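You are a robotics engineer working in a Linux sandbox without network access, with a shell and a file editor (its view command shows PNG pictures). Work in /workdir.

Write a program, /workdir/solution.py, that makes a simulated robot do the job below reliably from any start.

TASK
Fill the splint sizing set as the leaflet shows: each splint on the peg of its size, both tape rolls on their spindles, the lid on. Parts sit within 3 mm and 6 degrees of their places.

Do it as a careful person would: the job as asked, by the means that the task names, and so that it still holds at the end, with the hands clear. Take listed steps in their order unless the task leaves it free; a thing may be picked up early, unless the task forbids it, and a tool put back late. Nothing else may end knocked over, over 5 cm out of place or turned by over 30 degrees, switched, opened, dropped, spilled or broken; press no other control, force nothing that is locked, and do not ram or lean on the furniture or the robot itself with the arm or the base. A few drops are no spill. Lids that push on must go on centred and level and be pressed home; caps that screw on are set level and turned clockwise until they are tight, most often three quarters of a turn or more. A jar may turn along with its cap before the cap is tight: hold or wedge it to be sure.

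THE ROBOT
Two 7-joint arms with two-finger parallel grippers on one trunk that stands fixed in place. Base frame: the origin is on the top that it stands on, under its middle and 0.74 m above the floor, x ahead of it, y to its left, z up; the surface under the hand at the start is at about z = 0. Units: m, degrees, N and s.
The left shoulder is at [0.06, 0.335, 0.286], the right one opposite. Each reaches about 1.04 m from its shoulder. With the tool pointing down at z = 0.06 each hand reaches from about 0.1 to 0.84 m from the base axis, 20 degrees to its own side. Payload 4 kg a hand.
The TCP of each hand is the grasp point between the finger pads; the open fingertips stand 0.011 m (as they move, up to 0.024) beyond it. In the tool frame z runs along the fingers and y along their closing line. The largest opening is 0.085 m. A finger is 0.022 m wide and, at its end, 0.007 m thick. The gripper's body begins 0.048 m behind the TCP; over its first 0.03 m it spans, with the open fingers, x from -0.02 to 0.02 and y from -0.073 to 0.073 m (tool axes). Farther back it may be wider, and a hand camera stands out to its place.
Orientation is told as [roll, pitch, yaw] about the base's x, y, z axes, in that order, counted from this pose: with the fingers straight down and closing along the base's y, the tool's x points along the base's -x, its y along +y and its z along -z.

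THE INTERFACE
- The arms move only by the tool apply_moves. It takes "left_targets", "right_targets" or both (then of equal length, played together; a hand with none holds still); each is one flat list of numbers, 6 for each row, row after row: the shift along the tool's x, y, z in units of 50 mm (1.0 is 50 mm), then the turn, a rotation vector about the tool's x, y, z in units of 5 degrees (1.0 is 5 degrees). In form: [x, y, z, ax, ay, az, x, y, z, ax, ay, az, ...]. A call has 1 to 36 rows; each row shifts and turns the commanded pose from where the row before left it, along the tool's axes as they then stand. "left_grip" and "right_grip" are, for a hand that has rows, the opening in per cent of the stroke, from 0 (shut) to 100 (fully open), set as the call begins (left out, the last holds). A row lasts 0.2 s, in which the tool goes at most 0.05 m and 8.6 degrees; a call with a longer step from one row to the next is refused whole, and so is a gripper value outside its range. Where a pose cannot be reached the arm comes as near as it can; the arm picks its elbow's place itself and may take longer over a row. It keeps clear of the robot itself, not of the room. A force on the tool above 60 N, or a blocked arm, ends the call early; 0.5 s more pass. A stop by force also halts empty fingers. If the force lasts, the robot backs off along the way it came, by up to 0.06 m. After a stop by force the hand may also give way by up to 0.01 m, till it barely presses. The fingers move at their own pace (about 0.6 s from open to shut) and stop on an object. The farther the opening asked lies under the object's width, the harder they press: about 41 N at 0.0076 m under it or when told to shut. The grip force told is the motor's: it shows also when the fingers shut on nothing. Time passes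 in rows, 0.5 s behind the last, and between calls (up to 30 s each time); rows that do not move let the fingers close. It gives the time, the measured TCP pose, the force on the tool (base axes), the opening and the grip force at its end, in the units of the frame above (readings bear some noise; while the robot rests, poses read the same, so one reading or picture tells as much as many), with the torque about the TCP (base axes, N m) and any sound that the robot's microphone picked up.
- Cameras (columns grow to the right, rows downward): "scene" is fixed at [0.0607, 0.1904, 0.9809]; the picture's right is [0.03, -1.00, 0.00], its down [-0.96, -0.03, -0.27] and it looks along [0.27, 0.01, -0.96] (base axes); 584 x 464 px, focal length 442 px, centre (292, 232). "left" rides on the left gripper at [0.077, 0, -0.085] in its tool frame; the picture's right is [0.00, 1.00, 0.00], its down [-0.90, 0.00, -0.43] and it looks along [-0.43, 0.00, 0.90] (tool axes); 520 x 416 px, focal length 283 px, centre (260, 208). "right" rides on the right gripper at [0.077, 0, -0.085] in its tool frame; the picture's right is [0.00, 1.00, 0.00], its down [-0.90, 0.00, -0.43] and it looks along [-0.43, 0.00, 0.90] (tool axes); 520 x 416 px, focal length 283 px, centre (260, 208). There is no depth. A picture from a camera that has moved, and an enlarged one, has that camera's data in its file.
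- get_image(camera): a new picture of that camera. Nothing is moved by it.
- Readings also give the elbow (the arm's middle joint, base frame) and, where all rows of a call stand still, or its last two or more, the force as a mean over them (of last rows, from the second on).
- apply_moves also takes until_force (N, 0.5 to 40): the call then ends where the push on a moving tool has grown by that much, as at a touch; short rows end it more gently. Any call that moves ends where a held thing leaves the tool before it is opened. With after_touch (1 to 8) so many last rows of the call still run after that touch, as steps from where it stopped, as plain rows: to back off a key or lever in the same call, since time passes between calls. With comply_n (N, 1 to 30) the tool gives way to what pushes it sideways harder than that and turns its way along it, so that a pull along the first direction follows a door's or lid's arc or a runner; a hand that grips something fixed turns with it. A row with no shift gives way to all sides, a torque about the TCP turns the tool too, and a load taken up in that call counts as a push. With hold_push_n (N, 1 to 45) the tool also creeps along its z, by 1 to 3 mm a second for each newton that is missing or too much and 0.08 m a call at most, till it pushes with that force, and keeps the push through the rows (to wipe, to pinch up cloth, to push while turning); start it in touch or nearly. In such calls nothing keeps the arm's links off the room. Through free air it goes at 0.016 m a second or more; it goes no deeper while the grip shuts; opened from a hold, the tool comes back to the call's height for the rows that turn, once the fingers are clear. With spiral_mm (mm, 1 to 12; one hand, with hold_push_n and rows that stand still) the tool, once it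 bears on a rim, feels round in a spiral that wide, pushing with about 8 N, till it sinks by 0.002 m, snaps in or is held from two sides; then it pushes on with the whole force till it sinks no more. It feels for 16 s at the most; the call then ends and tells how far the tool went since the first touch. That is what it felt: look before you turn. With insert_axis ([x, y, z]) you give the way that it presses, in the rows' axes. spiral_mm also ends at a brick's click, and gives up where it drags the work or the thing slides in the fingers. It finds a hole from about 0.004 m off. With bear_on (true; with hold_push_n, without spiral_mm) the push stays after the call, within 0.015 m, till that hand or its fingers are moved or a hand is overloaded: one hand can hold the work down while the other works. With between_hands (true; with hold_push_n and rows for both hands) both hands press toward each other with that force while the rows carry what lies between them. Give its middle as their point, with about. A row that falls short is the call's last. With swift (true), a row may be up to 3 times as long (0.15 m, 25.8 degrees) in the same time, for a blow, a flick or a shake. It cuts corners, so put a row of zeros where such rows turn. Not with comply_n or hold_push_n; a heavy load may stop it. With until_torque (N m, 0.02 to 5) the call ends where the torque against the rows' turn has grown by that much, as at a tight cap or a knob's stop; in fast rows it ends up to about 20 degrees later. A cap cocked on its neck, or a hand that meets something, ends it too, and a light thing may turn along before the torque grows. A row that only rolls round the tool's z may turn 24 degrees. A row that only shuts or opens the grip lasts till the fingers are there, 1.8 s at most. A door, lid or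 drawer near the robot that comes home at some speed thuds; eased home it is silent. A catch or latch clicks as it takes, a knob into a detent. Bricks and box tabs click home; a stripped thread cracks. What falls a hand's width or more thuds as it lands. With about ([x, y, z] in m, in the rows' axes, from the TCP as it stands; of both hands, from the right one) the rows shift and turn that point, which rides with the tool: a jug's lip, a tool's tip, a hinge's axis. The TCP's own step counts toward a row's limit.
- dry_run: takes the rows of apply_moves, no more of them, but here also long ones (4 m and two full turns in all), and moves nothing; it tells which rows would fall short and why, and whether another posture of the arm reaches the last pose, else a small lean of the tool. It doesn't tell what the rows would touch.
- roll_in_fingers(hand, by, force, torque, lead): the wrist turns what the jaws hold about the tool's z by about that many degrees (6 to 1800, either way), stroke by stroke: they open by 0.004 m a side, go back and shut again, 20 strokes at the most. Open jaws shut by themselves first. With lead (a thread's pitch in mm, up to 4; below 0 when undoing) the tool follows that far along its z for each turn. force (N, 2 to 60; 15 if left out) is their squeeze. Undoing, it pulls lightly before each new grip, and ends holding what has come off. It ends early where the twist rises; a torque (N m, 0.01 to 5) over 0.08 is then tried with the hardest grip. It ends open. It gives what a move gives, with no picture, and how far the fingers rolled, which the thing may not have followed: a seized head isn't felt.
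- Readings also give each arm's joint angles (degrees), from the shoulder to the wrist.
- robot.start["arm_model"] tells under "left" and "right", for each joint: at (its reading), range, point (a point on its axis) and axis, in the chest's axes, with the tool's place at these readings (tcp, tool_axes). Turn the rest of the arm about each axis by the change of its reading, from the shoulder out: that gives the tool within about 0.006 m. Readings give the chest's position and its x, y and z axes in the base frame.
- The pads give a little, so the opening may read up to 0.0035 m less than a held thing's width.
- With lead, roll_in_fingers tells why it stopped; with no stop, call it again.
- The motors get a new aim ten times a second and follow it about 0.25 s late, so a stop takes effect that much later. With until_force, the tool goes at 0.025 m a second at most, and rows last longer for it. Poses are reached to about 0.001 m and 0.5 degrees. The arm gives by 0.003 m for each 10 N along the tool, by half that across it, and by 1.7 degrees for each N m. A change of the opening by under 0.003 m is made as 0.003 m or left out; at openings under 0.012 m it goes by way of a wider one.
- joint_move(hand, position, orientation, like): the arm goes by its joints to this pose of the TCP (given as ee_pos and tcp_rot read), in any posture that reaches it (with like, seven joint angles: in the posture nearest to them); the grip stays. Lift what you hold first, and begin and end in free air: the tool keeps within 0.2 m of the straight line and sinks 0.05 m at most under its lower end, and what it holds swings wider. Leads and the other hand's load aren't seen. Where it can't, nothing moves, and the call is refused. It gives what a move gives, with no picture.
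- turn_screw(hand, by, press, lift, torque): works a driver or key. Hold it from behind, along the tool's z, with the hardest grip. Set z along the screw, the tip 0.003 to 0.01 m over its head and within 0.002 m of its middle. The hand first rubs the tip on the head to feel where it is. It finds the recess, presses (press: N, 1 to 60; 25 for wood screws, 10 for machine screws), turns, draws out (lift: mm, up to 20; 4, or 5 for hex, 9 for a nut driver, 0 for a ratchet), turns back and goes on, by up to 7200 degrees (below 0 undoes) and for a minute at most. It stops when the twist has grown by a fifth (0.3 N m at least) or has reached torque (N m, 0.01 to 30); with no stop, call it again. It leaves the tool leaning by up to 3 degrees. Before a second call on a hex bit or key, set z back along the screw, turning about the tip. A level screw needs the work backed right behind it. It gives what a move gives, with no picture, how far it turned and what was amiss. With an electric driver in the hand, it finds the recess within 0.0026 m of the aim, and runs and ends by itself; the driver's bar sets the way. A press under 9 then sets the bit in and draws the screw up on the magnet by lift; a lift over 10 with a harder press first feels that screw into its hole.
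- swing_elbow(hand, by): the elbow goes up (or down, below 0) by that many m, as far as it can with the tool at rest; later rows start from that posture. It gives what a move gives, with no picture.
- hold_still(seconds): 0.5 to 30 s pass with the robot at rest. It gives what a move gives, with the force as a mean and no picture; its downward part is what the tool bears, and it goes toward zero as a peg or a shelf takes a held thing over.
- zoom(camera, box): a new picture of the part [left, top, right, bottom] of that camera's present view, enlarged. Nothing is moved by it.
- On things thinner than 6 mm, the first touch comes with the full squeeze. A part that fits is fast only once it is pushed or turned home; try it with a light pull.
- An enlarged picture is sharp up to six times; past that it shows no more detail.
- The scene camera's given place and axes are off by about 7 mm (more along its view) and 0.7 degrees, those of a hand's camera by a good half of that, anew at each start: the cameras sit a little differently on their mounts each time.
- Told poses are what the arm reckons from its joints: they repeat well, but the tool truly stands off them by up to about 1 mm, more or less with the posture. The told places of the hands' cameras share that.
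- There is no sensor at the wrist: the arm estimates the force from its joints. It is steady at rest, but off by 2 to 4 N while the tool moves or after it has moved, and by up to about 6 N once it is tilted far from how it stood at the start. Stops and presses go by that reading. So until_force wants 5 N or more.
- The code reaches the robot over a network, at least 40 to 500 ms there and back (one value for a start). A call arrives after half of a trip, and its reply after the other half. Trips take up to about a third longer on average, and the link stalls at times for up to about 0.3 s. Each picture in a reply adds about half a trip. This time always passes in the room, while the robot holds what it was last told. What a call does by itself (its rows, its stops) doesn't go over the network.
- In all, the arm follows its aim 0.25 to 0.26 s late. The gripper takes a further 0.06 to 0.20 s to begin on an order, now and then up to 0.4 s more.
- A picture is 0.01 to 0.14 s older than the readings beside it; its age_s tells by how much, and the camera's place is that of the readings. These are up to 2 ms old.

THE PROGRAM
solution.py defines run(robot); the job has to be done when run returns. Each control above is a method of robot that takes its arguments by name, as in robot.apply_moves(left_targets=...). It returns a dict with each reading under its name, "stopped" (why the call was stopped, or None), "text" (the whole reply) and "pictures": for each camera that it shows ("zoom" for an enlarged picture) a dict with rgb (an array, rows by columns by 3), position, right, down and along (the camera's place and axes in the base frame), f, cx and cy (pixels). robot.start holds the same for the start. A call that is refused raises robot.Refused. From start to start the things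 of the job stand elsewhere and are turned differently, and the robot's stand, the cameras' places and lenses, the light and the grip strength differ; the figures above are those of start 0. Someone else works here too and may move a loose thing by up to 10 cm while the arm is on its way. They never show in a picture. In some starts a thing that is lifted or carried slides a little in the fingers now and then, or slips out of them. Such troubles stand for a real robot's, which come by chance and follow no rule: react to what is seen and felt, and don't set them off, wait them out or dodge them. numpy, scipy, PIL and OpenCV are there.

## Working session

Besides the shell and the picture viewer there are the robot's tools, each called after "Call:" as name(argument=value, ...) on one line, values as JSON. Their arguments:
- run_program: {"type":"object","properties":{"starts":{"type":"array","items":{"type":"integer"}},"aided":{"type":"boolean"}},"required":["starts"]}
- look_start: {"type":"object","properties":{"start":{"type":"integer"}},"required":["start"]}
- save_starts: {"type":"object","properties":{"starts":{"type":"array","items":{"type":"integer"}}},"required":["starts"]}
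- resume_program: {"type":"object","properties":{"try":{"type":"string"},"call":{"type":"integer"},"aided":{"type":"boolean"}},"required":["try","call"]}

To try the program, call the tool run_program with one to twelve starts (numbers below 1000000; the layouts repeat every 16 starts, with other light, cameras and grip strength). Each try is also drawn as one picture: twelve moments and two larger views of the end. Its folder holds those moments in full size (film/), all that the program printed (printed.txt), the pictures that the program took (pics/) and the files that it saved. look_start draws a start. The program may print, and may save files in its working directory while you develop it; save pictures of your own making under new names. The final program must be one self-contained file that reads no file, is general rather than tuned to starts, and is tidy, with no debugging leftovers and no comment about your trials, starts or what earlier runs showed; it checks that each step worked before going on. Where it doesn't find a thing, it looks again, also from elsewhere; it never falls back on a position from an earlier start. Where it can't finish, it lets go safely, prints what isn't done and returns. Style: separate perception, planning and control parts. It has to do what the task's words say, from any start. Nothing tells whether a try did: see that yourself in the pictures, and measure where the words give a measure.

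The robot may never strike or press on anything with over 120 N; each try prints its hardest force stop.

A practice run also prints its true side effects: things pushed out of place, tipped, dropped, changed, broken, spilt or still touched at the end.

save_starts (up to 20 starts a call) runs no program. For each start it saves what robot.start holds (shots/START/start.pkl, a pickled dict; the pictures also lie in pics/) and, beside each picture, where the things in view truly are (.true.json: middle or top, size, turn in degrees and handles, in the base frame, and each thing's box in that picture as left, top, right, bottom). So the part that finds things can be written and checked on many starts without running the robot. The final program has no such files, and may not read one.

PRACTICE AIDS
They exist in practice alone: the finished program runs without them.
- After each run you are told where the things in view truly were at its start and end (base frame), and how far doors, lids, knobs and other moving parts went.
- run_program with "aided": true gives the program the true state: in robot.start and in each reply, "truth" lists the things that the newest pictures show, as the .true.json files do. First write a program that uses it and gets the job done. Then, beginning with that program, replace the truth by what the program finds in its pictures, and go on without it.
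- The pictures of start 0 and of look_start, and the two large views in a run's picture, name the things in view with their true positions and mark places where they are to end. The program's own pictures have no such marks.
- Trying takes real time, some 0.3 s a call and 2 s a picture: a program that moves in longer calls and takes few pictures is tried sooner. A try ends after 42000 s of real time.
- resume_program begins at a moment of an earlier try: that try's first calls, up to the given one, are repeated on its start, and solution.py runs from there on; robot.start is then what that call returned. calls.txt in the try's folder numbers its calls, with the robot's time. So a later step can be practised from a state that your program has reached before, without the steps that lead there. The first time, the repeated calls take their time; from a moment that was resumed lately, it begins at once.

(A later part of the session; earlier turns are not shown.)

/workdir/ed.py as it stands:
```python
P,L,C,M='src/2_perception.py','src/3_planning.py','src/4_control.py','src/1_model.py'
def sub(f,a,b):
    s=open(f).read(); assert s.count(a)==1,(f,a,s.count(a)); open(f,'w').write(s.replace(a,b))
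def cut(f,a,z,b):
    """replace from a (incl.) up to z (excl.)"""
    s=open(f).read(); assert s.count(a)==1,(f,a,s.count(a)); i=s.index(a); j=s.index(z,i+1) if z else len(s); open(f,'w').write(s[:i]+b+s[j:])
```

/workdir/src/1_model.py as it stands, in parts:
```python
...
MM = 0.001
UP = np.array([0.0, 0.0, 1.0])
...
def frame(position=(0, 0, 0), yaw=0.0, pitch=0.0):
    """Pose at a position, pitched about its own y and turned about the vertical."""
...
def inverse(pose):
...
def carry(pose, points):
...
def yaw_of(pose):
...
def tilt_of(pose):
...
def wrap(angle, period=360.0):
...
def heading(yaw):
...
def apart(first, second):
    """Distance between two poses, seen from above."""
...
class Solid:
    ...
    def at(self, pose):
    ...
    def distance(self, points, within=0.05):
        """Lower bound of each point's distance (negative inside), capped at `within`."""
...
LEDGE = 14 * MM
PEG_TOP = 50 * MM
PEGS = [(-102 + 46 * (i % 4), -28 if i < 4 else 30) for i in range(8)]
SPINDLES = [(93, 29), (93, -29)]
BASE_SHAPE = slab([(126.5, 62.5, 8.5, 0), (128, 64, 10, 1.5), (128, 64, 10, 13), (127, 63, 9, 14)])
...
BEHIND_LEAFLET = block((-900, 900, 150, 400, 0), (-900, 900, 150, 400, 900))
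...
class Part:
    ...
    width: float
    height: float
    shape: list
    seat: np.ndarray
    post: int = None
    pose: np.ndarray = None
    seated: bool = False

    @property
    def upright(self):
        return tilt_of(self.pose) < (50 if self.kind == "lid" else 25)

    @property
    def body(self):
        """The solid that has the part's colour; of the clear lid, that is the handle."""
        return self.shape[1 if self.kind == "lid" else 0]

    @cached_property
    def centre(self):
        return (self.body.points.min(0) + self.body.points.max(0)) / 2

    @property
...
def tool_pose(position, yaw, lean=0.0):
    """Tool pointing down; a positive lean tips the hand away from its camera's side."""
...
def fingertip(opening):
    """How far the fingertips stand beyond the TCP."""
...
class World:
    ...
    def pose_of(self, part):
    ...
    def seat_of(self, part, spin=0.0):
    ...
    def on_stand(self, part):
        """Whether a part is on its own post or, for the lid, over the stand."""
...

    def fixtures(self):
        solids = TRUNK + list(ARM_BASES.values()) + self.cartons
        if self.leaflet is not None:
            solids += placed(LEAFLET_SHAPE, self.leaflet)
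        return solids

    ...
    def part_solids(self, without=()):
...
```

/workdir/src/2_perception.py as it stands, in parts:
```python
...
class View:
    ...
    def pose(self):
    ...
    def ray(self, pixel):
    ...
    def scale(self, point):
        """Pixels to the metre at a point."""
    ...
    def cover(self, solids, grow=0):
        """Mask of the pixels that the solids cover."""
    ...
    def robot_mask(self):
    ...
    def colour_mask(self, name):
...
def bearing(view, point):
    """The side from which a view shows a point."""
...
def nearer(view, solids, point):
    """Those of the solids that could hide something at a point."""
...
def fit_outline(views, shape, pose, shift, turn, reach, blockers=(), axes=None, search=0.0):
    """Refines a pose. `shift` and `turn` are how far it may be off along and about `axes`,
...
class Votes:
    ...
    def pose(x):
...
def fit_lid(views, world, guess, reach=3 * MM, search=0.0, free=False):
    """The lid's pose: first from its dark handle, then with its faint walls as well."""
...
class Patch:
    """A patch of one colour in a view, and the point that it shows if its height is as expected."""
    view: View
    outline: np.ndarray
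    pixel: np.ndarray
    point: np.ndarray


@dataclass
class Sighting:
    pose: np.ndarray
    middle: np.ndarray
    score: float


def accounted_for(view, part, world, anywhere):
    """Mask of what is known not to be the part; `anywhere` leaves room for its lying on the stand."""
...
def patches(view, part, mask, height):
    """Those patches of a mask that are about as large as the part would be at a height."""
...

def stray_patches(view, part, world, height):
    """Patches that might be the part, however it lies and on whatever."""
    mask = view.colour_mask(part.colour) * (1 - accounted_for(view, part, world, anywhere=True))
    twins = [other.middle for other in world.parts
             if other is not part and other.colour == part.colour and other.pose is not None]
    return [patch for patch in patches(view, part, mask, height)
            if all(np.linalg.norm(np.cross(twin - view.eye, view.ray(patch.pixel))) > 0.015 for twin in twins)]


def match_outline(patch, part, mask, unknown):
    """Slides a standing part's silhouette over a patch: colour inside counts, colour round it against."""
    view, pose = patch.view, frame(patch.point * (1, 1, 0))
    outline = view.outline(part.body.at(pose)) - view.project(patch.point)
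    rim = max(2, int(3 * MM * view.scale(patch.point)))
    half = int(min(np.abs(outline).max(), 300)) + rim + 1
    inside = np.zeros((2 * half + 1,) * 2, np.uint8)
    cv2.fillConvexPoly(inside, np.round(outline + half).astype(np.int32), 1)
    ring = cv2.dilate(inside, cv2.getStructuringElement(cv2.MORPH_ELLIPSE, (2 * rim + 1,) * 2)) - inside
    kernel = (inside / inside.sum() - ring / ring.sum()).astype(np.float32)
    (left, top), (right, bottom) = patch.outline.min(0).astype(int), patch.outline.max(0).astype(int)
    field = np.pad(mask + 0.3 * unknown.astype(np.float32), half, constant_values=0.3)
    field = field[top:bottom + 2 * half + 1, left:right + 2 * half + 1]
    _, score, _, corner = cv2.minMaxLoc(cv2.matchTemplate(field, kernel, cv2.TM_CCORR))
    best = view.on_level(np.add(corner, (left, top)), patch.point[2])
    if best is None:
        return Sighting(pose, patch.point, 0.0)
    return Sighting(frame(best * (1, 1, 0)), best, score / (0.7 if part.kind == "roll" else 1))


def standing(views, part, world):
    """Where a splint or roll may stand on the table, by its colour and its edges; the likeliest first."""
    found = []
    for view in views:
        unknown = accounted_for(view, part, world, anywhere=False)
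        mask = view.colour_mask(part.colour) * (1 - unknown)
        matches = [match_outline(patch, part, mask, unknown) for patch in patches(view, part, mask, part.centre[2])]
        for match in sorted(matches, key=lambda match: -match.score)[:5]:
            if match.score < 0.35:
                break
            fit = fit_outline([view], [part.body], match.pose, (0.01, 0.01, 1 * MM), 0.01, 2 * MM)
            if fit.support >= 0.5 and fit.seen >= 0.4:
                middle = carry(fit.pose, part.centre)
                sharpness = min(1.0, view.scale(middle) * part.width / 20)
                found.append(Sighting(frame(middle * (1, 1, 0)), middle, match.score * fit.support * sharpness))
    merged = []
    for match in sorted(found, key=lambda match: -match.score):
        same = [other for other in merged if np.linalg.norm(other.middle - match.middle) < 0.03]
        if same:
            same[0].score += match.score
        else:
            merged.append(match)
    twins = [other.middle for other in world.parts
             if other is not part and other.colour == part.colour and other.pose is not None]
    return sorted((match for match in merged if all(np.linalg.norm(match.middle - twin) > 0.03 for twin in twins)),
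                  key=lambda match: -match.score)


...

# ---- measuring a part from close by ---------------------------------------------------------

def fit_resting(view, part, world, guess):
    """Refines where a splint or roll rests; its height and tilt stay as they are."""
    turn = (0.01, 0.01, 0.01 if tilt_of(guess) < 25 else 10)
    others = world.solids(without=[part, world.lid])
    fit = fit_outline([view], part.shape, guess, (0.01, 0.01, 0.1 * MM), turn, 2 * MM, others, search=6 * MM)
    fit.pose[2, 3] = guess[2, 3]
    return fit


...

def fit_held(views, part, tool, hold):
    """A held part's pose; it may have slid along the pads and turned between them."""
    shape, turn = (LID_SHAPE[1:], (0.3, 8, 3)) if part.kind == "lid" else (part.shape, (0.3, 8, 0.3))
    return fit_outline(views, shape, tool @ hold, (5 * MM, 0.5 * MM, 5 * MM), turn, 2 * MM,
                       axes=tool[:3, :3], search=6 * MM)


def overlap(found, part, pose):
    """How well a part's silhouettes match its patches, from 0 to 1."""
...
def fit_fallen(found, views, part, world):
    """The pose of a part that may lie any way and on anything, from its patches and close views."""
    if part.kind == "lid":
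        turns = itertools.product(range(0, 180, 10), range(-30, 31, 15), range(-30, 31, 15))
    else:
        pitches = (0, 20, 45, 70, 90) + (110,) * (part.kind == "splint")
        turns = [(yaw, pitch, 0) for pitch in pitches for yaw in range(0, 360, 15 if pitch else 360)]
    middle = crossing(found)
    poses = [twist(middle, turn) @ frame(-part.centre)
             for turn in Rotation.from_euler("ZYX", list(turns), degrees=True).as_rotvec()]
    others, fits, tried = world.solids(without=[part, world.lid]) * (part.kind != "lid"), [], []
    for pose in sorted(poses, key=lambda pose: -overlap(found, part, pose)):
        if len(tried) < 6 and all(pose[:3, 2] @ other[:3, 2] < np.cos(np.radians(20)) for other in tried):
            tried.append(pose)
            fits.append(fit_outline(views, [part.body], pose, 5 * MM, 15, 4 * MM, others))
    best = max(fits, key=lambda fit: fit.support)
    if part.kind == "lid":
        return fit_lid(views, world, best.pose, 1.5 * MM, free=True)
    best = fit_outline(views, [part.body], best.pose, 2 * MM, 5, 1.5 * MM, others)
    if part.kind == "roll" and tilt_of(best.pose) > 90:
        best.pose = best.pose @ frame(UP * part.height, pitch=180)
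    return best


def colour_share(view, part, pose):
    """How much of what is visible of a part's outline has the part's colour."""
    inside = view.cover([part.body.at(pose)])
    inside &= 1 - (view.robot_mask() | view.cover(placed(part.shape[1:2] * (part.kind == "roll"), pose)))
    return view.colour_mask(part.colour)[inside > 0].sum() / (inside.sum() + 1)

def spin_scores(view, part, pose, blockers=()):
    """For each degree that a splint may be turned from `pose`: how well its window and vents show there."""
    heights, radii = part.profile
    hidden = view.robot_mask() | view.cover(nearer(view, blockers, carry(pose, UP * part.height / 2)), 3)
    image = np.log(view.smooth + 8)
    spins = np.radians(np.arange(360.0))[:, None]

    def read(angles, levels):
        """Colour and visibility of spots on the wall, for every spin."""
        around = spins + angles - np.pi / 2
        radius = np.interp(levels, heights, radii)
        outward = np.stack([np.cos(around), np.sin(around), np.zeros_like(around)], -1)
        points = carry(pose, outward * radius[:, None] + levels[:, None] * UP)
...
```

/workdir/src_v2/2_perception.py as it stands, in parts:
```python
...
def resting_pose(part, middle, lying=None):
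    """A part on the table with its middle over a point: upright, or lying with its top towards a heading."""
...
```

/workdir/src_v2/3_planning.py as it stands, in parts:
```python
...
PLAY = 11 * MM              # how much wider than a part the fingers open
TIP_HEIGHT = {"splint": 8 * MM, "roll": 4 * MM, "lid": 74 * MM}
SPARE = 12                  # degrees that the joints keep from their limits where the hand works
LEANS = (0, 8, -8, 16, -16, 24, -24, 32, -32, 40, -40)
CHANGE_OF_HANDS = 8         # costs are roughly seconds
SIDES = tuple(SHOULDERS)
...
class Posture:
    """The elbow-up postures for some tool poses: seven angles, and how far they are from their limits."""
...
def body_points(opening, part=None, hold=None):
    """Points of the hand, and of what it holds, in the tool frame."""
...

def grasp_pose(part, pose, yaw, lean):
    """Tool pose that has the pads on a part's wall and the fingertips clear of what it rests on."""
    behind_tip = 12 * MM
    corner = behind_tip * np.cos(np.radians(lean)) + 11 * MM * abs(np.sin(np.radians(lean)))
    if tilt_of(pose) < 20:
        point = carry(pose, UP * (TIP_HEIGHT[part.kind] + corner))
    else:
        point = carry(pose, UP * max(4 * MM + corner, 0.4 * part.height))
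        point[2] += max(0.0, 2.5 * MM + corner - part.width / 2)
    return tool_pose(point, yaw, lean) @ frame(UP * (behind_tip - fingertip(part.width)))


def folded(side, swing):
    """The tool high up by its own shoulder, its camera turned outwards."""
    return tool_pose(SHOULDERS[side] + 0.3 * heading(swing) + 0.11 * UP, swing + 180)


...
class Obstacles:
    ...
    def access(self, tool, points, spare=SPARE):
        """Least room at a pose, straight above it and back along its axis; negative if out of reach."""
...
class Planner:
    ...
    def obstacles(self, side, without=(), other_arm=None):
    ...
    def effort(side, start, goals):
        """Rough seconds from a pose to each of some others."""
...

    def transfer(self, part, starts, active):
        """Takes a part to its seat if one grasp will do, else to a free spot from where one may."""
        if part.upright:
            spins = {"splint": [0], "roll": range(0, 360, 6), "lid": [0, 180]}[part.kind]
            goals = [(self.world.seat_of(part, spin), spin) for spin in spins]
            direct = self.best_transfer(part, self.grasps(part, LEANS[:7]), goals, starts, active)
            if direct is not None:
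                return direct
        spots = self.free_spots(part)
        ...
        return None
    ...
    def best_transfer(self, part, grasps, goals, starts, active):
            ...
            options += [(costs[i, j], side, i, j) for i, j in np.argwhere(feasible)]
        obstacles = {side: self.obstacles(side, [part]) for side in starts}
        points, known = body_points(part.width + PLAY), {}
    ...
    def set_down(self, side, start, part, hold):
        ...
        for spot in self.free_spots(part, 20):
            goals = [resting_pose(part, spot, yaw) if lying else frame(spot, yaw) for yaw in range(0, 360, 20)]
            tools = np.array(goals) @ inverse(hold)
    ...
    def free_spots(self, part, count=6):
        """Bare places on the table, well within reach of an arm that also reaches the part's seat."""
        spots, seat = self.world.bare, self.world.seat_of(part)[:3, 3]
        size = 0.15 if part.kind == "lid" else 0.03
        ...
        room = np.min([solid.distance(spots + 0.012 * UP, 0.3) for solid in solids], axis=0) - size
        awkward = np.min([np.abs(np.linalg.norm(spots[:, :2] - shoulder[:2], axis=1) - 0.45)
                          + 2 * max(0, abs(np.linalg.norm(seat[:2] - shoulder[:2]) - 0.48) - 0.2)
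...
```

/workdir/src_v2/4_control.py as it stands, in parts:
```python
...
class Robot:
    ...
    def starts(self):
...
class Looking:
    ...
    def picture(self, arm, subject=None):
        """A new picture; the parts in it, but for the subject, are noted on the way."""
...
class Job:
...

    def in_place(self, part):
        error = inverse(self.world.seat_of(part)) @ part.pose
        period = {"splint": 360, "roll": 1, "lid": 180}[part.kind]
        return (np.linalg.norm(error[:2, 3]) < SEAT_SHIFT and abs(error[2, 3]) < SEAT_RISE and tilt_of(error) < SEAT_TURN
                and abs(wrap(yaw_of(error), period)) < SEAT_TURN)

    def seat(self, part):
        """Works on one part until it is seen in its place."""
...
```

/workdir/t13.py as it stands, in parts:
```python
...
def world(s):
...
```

```bash
cd /workdir; grep -h "fit_lid" runs/01[34]_*/dev.txt | cut -c1-170 | head -30; grep -h fit_resting runs/01[34]_*/dev.txt | awk '{for(i=1;i<=NF;i++) if($i=="sup") print $(i+1)}' | sort -n | head -20 | tr '\n' ' '; echo; grep -h fit_on_post runs/01[34]_*/dev.txt | awk '{for(i=1;i<=NF;i++) if($i=="sup") print $(i+1)}' | sort -n | head -20 | tr '\n' ' '; echo;  grep -h fit_stand runs/01[34]_*/dev.txt | awk '{for(i=1;i<=NF;i++) if($i=="sup") print $(i+1)"/"$(i+3)}' | sort -n | head -30 | tr '\n' ' '; cat t13.py | head -40
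```

```text
[666s c439] fit_lid [460.4  90.2  -0.1] y45.9 t0.0 sup 1.00 seen 1.00 | true-est [-0.4 -0.2  0.6] y-180 tilt 0/0
[671s c444] fit_lid [460.4  90.1  -0.3] y45.9 t0.0 sup 1.00 seen 1.00 | true-est [-0.4 -0.1  0.8] y-180 tilt 0/0
[704s c464] fit_lid [371.1 224.7  12.9] y41.5 t0.4 sup 1.00 seen 1.00 | true-est [-0.2 -0.4  1.6] y179 tilt 0/0
[4728s c3133] fit_lid [491.4 125.1  -0.2] y46.6 t0.0 sup 1.00 seen 1.00 | true-est [ 0.6 -0.1  0.7] y-180 tilt 0/0
[4732s c3137] fit_lid [491.7 124.6  -0.4] y46.8 t0.0 sup 1.00 seen 1.00 | true-est [0.3 0.4 0.9] y-180 tilt 0/0
[4756s c3156] fit_lid [368.9 217.6  12.4] y44.9 t0.2 sup 1.00 seen 1.00 | true-est [ 1.  -0.5  2.1] y-180 tilt 0/0
[459s c412] fit_lid [466.4  98.8  -0.1] y44.6 t0.0 sup 1.00 seen 1.00 | true-est [0.6 0.2 0.6] y-180 tilt 0/0
[465s c417] fit_lid [466.5  98.5  -0.4] y44.8 t0.0 sup 1.00 seen 1.00 | true-est [0.5 0.5 0.9] y-180 tilt 0/0
[486s c436] fit_lid [324.4 267.6  12.7] y0.1 t0.4 sup 1.00 seen 1.00 | true-est [ 0.4 -0.3  1.8] y180 tilt 0/0
[527s c413] fit_lid [331.3  42.2  -0.1] y134.7 t0.0 sup 1.00 seen 1.00 | true-est [ 0.7 -0.2  0.6] y179 tilt 0/0
[531s c417] fit_lid [331.5  41.8  -0.4] y134.7 t0.0 sup 1.00 seen 1.00 | true-est [0.5 0.2 0.9] y179 tilt 0/0
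[540s c427] fit_lid [332.5  41.8  -0. ] y-1.4 t0.0 sup 0.11 seen 1.00 | true-est [-11.5  -9.8  20.5] y-60 tilt 22/0
[545s c431] fit_lid [333.7  41.    0. ] y1.1 t0.0 sup 0.13 seen 1.00 | true-est [-12.7  -9.   20.5] y-62 tilt 22/0
[548s c436] fit_lid [328.4  34.7  -0. ] y119.7 t0.0 sup 0.60 seen 1.00 | true-est [-7.4 -2.7 20.5] y179 tilt 22/0
[551s c440] fit_lid [327.4  40.9  -0. ] y119.5 t0.0 sup 0.47 seen 1.00 | true-est [-6.4 -8.9 20.5] y180 tilt 22/0
[551s c442] fit_lid [327.4  40.7  -0. ] y119.5 t0.0 sup 0.46 seen 1.00 | true-est [-6.4 -8.7 20.5] y179 tilt 22/0
[554s c446] fit_lid [327.9  40.3   0. ] y119.6 t0.0 sup 0.48 seen 1.00 | true-est [-6.9 -8.3 20.5] y179 tilt 22/0
[557s c451] fit_lid [325.7  41.8   0. ] y119.7 t0.0 sup 0.43 seen 1.00 | true-est [ -5.7 -10.8  20.5] y179 tilt 22/0
[562s c455] fit_lid [327.9  35.3   0.1] y119.9 t0.0 sup 0.87 seen 1.00 | true-est [-7.9 -4.3 20.4] y179 tilt 22/0
[565s c459] fit_lid [330.9  33.    0.1] y119.8 t0.0 sup 0.47 seen 1.00 | true-est [-10.8  -2.   20.4] y179 tilt 22/0
[568s c464] fit_lid [336.7  34.6   0.1] y119.9 t0.0 sup 0.46 seen 1.00 | true-est [-17.7  -3.6  20.4] y179 tilt 22/0
[571s c468] fit_lid [338.2  29.4   0.1] y119.6 t0.0 sup 0.61 seen 1.00 | true-est [-19.2   0.6  20.4] y179 tilt 22/0
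[571s c470] fit_lid [338.3  29.4   0.1] y119.7 t0.0 sup 0.64 seen 1.00 | true-est [-19.3   0.6  20.4] y179 tilt 22/0
[573s c474] fit_lid [335.8  33.8   0. ] y119.6 t0.0 sup 0.74 seen 1.00 | true-est [-16.8  -3.8  20.5] y179 tilt 22/0
[573s c476] fit_lid [335.8  33.8  -0. ] y119.8 t0.0 sup 0.64 seen 1.00 | true-est [-16.8  -3.8  20.5] y179 tilt 22/0
[576s c480] fit_lid [338.3  28.8  -0. ] y119.7 t0.0 sup 0.57 seen 1.00 | true-est [-19.3   1.2  20.5] y179 tilt 22/0
[576s c482] fit_lid [338.4  28.4  -0.1] y119.7 t0.0 sup 0.55 seen 1.00 | true-est [-19.4   1.6  20.6] y179 tilt 22/0
[578s c486] fit_lid [338.   29.8  -0.1] y119.4 t0.0 sup 0.61 seen 1.00 | true-est [-19.    0.2  20.6] y180 tilt 22/0
[582s c492] fit_lid [337.3  30.7  -0.1] y119.8 t0.0 sup 0.52 seen 1.00 | true-est [-18.3  -0.7  20.6] y179 tilt 22/0
[584s c496] fit_lid [338.4  29.   -0.1] y119.6 t0.0 sup 0.59 seen 1.00 | true-est [-19.4   1.   20.6] y179 tilt 22/0
0.18 0.18 0.18 0.20 0.20 0.21 0.22 0.22 0.25 0.26 0.27 0.28 0.33 0.37 0.41 0.50 0.53 0.64 0.66 0.71 
0.22 0.28 0.37 0.51 0.59 0.61 0.62 0.64 0.65 0.65 0.74 0.74 0.75 0.75 0.75 0.76 0.77 0.79 0.80 0.80 
0.00/0.00 0.00/0.00 0.00/0.00 0.00/0.00 0.64/0.65 0.65/0.30 0.65/0.46 0.66/0.46 0.68/0.65 0.68/0.78 0.70/0.73 0.71/0.48 0.71/0.64 0.74/0.39 0.74/0.42 0.75/0.37 0.76/0.36 0.76/0.41 0.77/0.60 0.78/0.63 0.78/0.66 0.79/0.31 0.79/0.54 0.79/0.69 0.80/0.47 0.80/0.60 0.80/0.60 0.80/0.65 0.80/0.69 0.81/0.51 from tl import *
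def world(s):
    w=S.World();T=truth(s);g=lambda n:[t for t in T if n in t['name']];fr=lambda t:S.frame((*t['centre'][:2],0),t['yaw'])
    allT={}
    for f in glob.glob(f'shots/{s}/pics/*.true.json'):
        for t in json.load(open(f))['things']: allT[(t['name'],tuple(t['centre']))]=t
    T=list(allT.values())
    w.stand=fr(g('stand')[0]);w.leaflet=fr(g('leaflet')[0]);w.lid.pose=fr(g(' lid')[0])
    for p in w.parts[:8]: p.pose=fr(g(p.colour)[0])
    for p,t in zip(w.parts[8:10],g('tape')): p.pose=fr(t)
    w.bare=np.array([q for x in np.arange(-.1,.9,.03) for y in np.arange(-.6,.7,.03) if -.55<S.carry(S.inverse(w.leaflet),q:=(x,y,0))[1]<.1 and abs(S.carry(S.inverse(w.leaflet),q)[0])<.6])
    return w
if __name__=='__main__':
  for s in map(int,sys.argv[1:]):
    w=world(s);P=S.Planner(w);P.choose_parking();starts=dict(P.parking);act='left';out=f'{s} park '+str([P.parking[h][:2,3].round(2).tolist() for h in S.SIDES]);t0=time.time();tm=0
    for p in w.parts:
        out+=' | '+p.colour[:3]
        for k in range(3):
            t1=time.time();vp=next(P.viewpoints(p.middle,.24,starts,act,subject=p),None)
            if vp is None: out+=' NOVIEW'
            tr=P.transfer(p,starts,act);tm=max(tm,time.time()-t1)
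            if tr is None: out+=' NONE';break
            hold=S.inverse(tr.grasp)@p.pose;put=tr.goal@S.inverse(hold);ob=P.obstacles(tr.side,[p]);pts=S.body_points(p.width+S.PLAY);ld=S.body_points(p.width,p,hold)
            a=S.drawn_back(tr.grasp,pts);r1=P.route(ob,starts[tr.side],a,S.Posture(tr.side,starts[tr.side]).angles[0,5],pts)
            r2=P.route(ob,S.lifted(tr.grasp,ld),S.lifted(put,ld),S.Posture(tr.side,tr.grasp).angles[0,5],ld)
            out+=f" {tr.side[0].upper()}{S.lean_of(tr.grasp):.0f} g{ob.access(tr.grasp,pts)*1e3:.0f},{ob.access(put,pts)*1e3:.0f}"+(' NOROUTE1' if r1 is None else '')+(' NOROUTE2' if r2 is None else '')
            starts=dict(P.parking);act=tr.side;starts[act]=S.drawn_back(put,pts);p.pose=tr.goal
            if tr.spin is not None: p.seated=True;break
            out+=' relay'
    print(out,f'{time.time()-t0:.1f}s max {tm:.1f}',flush=True)
```

```bash
cd /workdir; cat > e1.py <<'EOF'
from ed import *
# ---------- model
sub(M,'''    @property
    def body(self):''','''    @property
    def on_table(self):
        return self.pose[2, 3] < 4 * MM and tilt_of(self.pose) < 3

    @property
    def body(self):''')
sub(M,'''    def fixtures(self):''','''    def in_place(self, part):
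        error = inverse(self.seat_of(part)) @ part.pose
        period = {"splint": 360, "roll": 1, "lid": 180}[part.kind]
        return (np.linalg.norm(error[:2, 3]) < SEAT_SHIFT and abs(error[2, 3]) < SEAT_RISE
                and max(tilt_of(error), abs(wrap(yaw_of(error), period))) < SEAT_TURN)

    def fixtures(self):''')
sub(M,'''PEG_TOP = 50 * MM
''','''PEG_TOP = 50 * MM
SEAT_SHIFT, SEAT_RISE, SEAT_TURN = 2.2 * MM, 3 * MM, 3.0    # what counts as being in place
''')
# ---------- perception
cut(P,'def standing(views, part, world):','# ---- measuring a part from close by','''def standing_round(view, part, world):
    """Yields where a view shows a splint or roll standing on the table, by its colour and its edges."""
    unknown = accounted_for(view, part, world, anywhere=False)
    mask = view.colour_mask(part.colour) * (1 - unknown)
    matches = [match_outline(patch, part, mask, unknown) for patch in patches(view, part, mask, part.centre[2])]
    for match in sorted(matches, key=lambda match: -match.score)[:5]:
        if match.score < 0.35:
            break
        fit = fit_outline([view], [part.body], match.pose, (0.01, 0.01, 1 * MM), 0.01, 2 * MM)
        if fit.support >= 0.5 and fit.seen >= 0.4:
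            middle = carry(fit.pose, part.centre)
            sharpness = min(1.0, view.scale(middle) * part.width / 20)
            yield Sighting(frame(middle * (1, 1, 0), part.yaw), middle, match.score * fit.support * sharpness)


def standing_lid(view, lid, world):
    """Yields where a view shows the lid standing on the table, by its handle."""
    for patch in stray_patches(view, lid, world, lid.centre[2]):
        guess = max((frame(patch.point * (1, 1, 0), lid.yaw + turn) for turn in range(-90, 90, 5)),
                    key=lambda pose: overlap([patch], lid, pose))
        if overlap([patch], lid, guess) > 0.65 and (fit := fit_lid([view], world, guess)).support > 0.9:
            middle = carry(fit.pose, lid.centre)
            yield Sighting(fit.pose, middle, fit.support * min(1.0, view.scale(middle) / 700))


def standing(views, part, world):
    """Where a part may stand on the table, the likeliest first."""
    finder, merged = standing_lid if part.kind == "lid" else standing_round, []
    for match in sorted((match for view in views for match in finder(view, part, world)), key=lambda m: -m.score):
        same = [other for other in merged if np.linalg.norm(other.middle - match.middle) < 0.03]
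        if same:
            same[0].score += match.score
        elif all(np.linalg.norm(match.middle - twin) > 0.03 for twin in twins(part, world)):
            merged.append(match)
    return sorted(merged, key=lambda match: -match.score)


def track_parts(view, world, skip=None):
    """Brings the places of the parts that stand on the table up to date from one picture."""
    for part in world.parts:
        if part is skip or part.seated or (part.pose is not None and not part.on_table):
            continue
        for match in standing([view], part, world):
            moved = np.inf if part.pose is None else apart(match.pose, part.pose)
            close = np.linalg.norm(match.middle - view.eye) < 0.45
            if close and (moved < 0.025 or match.score > 0.6 and not 0.15 < moved < np.inf):
                part.pose = match.pose
                break


''')
cut(P,'def stray_patches(','def match_outline','''def twins(part, world):
    """Where the other parts of the same colour are."""
    return [carry(world.pose_of(other), other.centre) for other in world.parts
            if other is not part and other.colour == part.colour and other.pose is not None]


def stray_patches(view, part, world, height):
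    """Patches that might be the part, however it lies and on whatever."""
    mask = view.colour_mask(part.colour) * (1 - accounted_for(view, part, world, anywhere=True))
    return [patch for patch in patches(view, part, mask, height)
            if all(patch.misses(twin) > 0.015 for twin in twins(part, world))]


''')
sub(P,'''    point: np.ndarray


@dataclass
class Sighting''','''    point: np.ndarray

    def misses(self, point):
        """How far the patch's line of sight passes from a point."""
        return np.linalg.norm(np.cross(point - self.view.eye, self.view.ray(self.pixel)))


@dataclass
class Sighting''')
sub(P,'''def spin_scores(view, part, pose, blockers=()):
    """For each degree that a splint may be turned from `pose`: how well its window and vents show there."""
    heights, radii = part.profile
    hidden = view.robot_mask() | view.cover(nearer(view, blockers, carry(pose, UP * part.height / 2)), 3)
''','''def confirm(wide, close, part, world):
    """The part's refined pose if a view and its enlargement show it about where it should be, else None."""
    if part.kind == "lid":
        fit, needed = fit_lid([wide, close], world, part.pose, search=12 * MM, free=not part.on_table), 0.9
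    elif world.on_stand(part):
        fit, needed = fit_on_post(close, part, world), 0.45
    else:
        fit, needed = fit_resting(close, part, world), 0.6
    if fit.support < needed or fit.seen < 0.3 or colour_share(close, part, fit.pose) < 0.3:
        return None
    return fit.pose


def spin_scores(view, part, world):
    """For each yaw that a splint may have, degree by degree: how well its window and vents show there."""
    (heights, radii), pose = part.profile, part.pose @ frame(yaw=-part.yaw)
    hidden = view.robot_mask() | view.cover(nearer(view, world.part_solids([part, world.lid]), part.middle), 3)
''')
cut(P,'def fit_resting(','def fit_held(','''def fit_resting(view, part, world):
    """Refines where a splint or roll rests; its height and tilt stay as they are."""
    turn = (0.01, 0.01, 0.01 if part.upright else 10)
    others = world.solids(without=[part, world.lid])
    fit = fit_outline([view], part.shape, part.pose, (0.01, 0.01, 0.1 * MM), turn, 2 * MM, others, search=6 * MM)
    fit.pose[2, 3] = part.pose[2, 3]
    return fit


def fit_on_post(view, part, world):
    """How a splint or roll sits on its post; a small rise is put down to the camera."""
    others = world.part_solids(without=[part, world.lid])
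    guess = frame(world.seat_of(part)[:3, 3], part.yaw)
    facing = frame(yaw=bearing(view, guess[:3, 3]))[:3, :3]
    fit = fit_outline([view], part.shape, guess, (0.01 * MM, 2 * MM, 0.01), 0.01, 2.5 * MM, others, facing)
    if fit.pose[2, 3] < guess[2, 3] + SEAT_RISE:
        fit.pose[2, 3] = guess[2, 3]
    return fit


''')
sub(P,'''        best.pose = best.pose @ frame(UP * part.height, pitch=180)
    return best
''','''        best.pose = best.pose @ frame(UP * part.height, pitch=180)
    return best


def settled(pose):
    """A pose that is nearly flat on the table is taken to be so."""
    return frame((*pose[:2, 3], 0), yaw_of(pose)) if pose[2, 3] < 4 * MM and tilt_of(pose) < 3 else pose
''')
sub(M,'''    @property
    def upright(self):''','''    @property
    def yaw(self):
        return 0.0 if self.pose is None else yaw_of(self.pose)

    @property
    def upright(self):''')
# ---------- planning
cut(L,'def grasp_pose(','def folded(','''def lying_pose(part, spot, yaw):
    """A splint or roll on its side, its middle over a spot and its top towards a heading."""
    return frame((*spot[:2], part.width / 2), yaw, 90) @ frame(-part.centre)


def pad_corner(lean):
    """How far the lowest corner of a leaning finger lies under the middle of its pad."""
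    return BEHIND_TIP * np.cos(np.radians(lean)) + 11 * MM * abs(np.sin(np.radians(lean)))


def standing_grasp(part, yaw, lean):
    """Tool pose with the pads low on an upright part's wall; the angles are counted from the part's axes."""
    point = UP * (TIP_HEIGHT[part.kind] + pad_corner(lean))
    return part.pose @ tool_pose(point, yaw, lean) @ frame(UP * (BEHIND_TIP - fingertip(part.width)))


def lying_grasp(part, pose, flipped, lean):
    """Tool pose across a part that lies on its side; a positive lean is towards the part's top."""
    point = carry(pose, UP * max(4 * MM + pad_corner(lean), 0.4 * part.height))
    point[2] += max(0.0, 2.5 * MM + pad_corner(lean) - part.width / 2)
    yaw = np.degrees(np.arctan2(pose[1, 2], pose[0, 2]))
    tool = tool_pose(point, yaw + 180, -lean) if flipped else tool_pose(point, yaw, lean)
    return tool @ frame(UP * (BEHIND_TIP - fingertip(part.width)))


''')
sub(L,'''SPARE = 12 ''','''BEHIND_TIP = 12 * MM        # the part of the pads that bears on a part
SPARE = 12 ''')
sub(L,'''LEANS = (0, 8, -8, 16, -16, 24, -24, 32, -32, 40, -40)
''','''LEANS = (0, 8, -8, 16, -16, 24, -24, 32, -32, 40, -40, 46, -46, 53, -53)
''')
cut(L,'    def transfer(self, part, starts, active):','        obstacles = {side: self.obstacles(side, [part]) for side in starts}','''    def transfer(self, part, starts, active, aside=False):
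        """Takes a part to its seat if one grasp will do, else to a free spot from where one may."""
        if part.upright and not aside:
            spins = {"splint": [0], "roll": range(0, 360, 6), "lid": [0, 180]}[part.kind]
            goals = [(self.world.seat_of(part, spin), spin) for spin in spins]
            if direct := self.best_transfer(part, self.grasps(part, LEANS[:7]), goals, starts, active):
                return direct
        spots = self.free_spots(part)
        for lying in [False] + [True] * (not part.upright):
            for spot in spots:
                poses = [lying_pose(part, spot, yaw) if lying else frame(spot, yaw) for yaw in range(0, 360, 20)]
                goals = [(pose, None) for pose in poses if not lying or self.can_stand_up(part, pose)]
                if relay := self.best_transfer(part, self.grasps(part, LEANS), goals, starts, active):
                    return relay
        return None

    @staticmethod
    def grasps(part, leans):
        if part.kind == "lid":
            return [standing_grasp(part, yaw, lean) for lean in leans[:7] for yaw in (0, 180)]
        if part.upright:
            return [standing_grasp(part, yaw, lean) for lean in leans[:11] for yaw in range(0, 360, 6)]
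        return [lying_grasp(part, part.pose, flipped, lean) for lean in leans for flipped in (False, True)]

    def can_stand_up(self, part, pose):
        """Whether an arm could take a part that lay like this in the way that stands it up."""
        points = body_points(part.width + PLAY)
        return any(self.obstacles(side, [part]).access(lying_grasp(part, pose, flipped, 46), points) > 3 * MM
                   for side in SIDES for flipped in (False, True))

    def best_transfer(self, part, grasps, goals, starts, active):
        """Of all pairs of grasp and goal, the one with the most room for the least effort."""
        if not goals:
            return None
        picks = np.array(grasps)
        puts = np.array([goal for goal, _ in goals])[None] @ (inverse(part.pose) @ picks)[:, None]
        slants = [np.degrees(np.arccos(-tools[..., 2, 2].clip(-1, 1))) for tools in (picks[:, None], puts)]
        options = []
        for side, start in starts.items():
            before, after = Posture(side, picks), Posture(side, puts)
            turning = np.abs(after.angles.reshape(len(picks), -1, 7) - before.angles[:, None]).max(2) / 40
            spare = np.minimum(after.spare.reshape(len(picks), -1), before.spare[:, None])
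            costs = (self.effort(side, start, picks)[:, None] + turning + CHANGE_OF_HANDS * (side != active)
                     + 0.2 * np.maximum(0, 25 - spare) + sum(0.4 * np.maximum(s, 2 * s - 45) for s in slants))
            options += [(costs[i, j], side, i, j) for i, j in np.argwhere((spare >= SPARE) & (slants[1] < 60))]
''')
sub(L,'goals = [resting_pose(part, spot, yaw) if lying','goals = [lying_pose(part, spot, yaw) if lying')
cut(L,'        spots, seat = self.world.bare,','        awkward =','''        world = self.world
        spots, seat = world.bare, world.seat_of(part)[:3, 3]
        solids = world.solids([part]) + [BEHIND_LEAFLET.at(world.leaflet)]
        edges = ConvexHull(spots[:, :2]).equations
        rooms = [solid.distance(spots + 0.012 * UP, 0.3) for solid in solids]
        rooms += [0.06 - (spots[:, :2] @ edges[:, :2].T + edges[:, 2]).max(1), spots[:, 0] - 0.05]
        rooms += [BASE_SHAPE.at(world.stand).distance(spots, 0.3) - 0.11] * world.stand_moved
        room = np.min(rooms, axis=0) - (0.14 if part.kind == "lid" else 0.03)
''')
EOF
python3 e1.py; grep -n "def free_spots" -A22 src/3_planning.py
```

```text
410:    def free_spots(self, part, count=6):
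411-        """Bare places on the table, well within reach of an arm that also reaches the part's seat."""
412-        world = self.world
413-        spots, seat = world.bare, world.seat_of(part)[:3, 3]
414-        solids = world.solids([part]) + [BEHIND_LEAFLET.at(world.leaflet)]
415-        edges = ConvexHull(spots[:, :2]).equations
416-        rooms = [solid.distance(spots + 0.012 * UP, 0.3) for solid in solids]
417-        rooms += [0.06 - (spots[:, :2] @ edges[:, :2].T + edges[:, 2]).max(1), spots[:, 0] - 0.05]
418-        rooms += [BASE_SHAPE.at(world.stand).distance(spots, 0.3) - 0.11] * world.stand_moved
419-        room = np.min(rooms, axis=0) - (0.14 if part.kind == "lid" else 0.03)
420-        awkward = np.min([np.abs(np.linalg.norm(spots[:, :2] - shoulder[:2], axis=1) - 0.45)
421-                          + 2 * max(0, abs(np.linalg.norm(seat[:2] - shoulder[:2]) - 0.48) - 0.2)
422-                          for shoulder in SHOULDERS.values()], axis=0)
423-        distance = np.linalg.norm(spots - part.middle, axis=1)
424-        costs = np.maximum(awkward, 0.08) + 3 * np.maximum(0, 0.09 - room) + 0.2 * distance + (distance < 0.05)
425-        chosen = []
426-        for k in np.argsort(costs):
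427-            if len(chosen) < count and room[k] > 0.02 and all(np.linalg.norm(spots[k] - c) > 0.1 for c in chosen):
428-                chosen.append(spots[k])
429-        return chosen
430-
```

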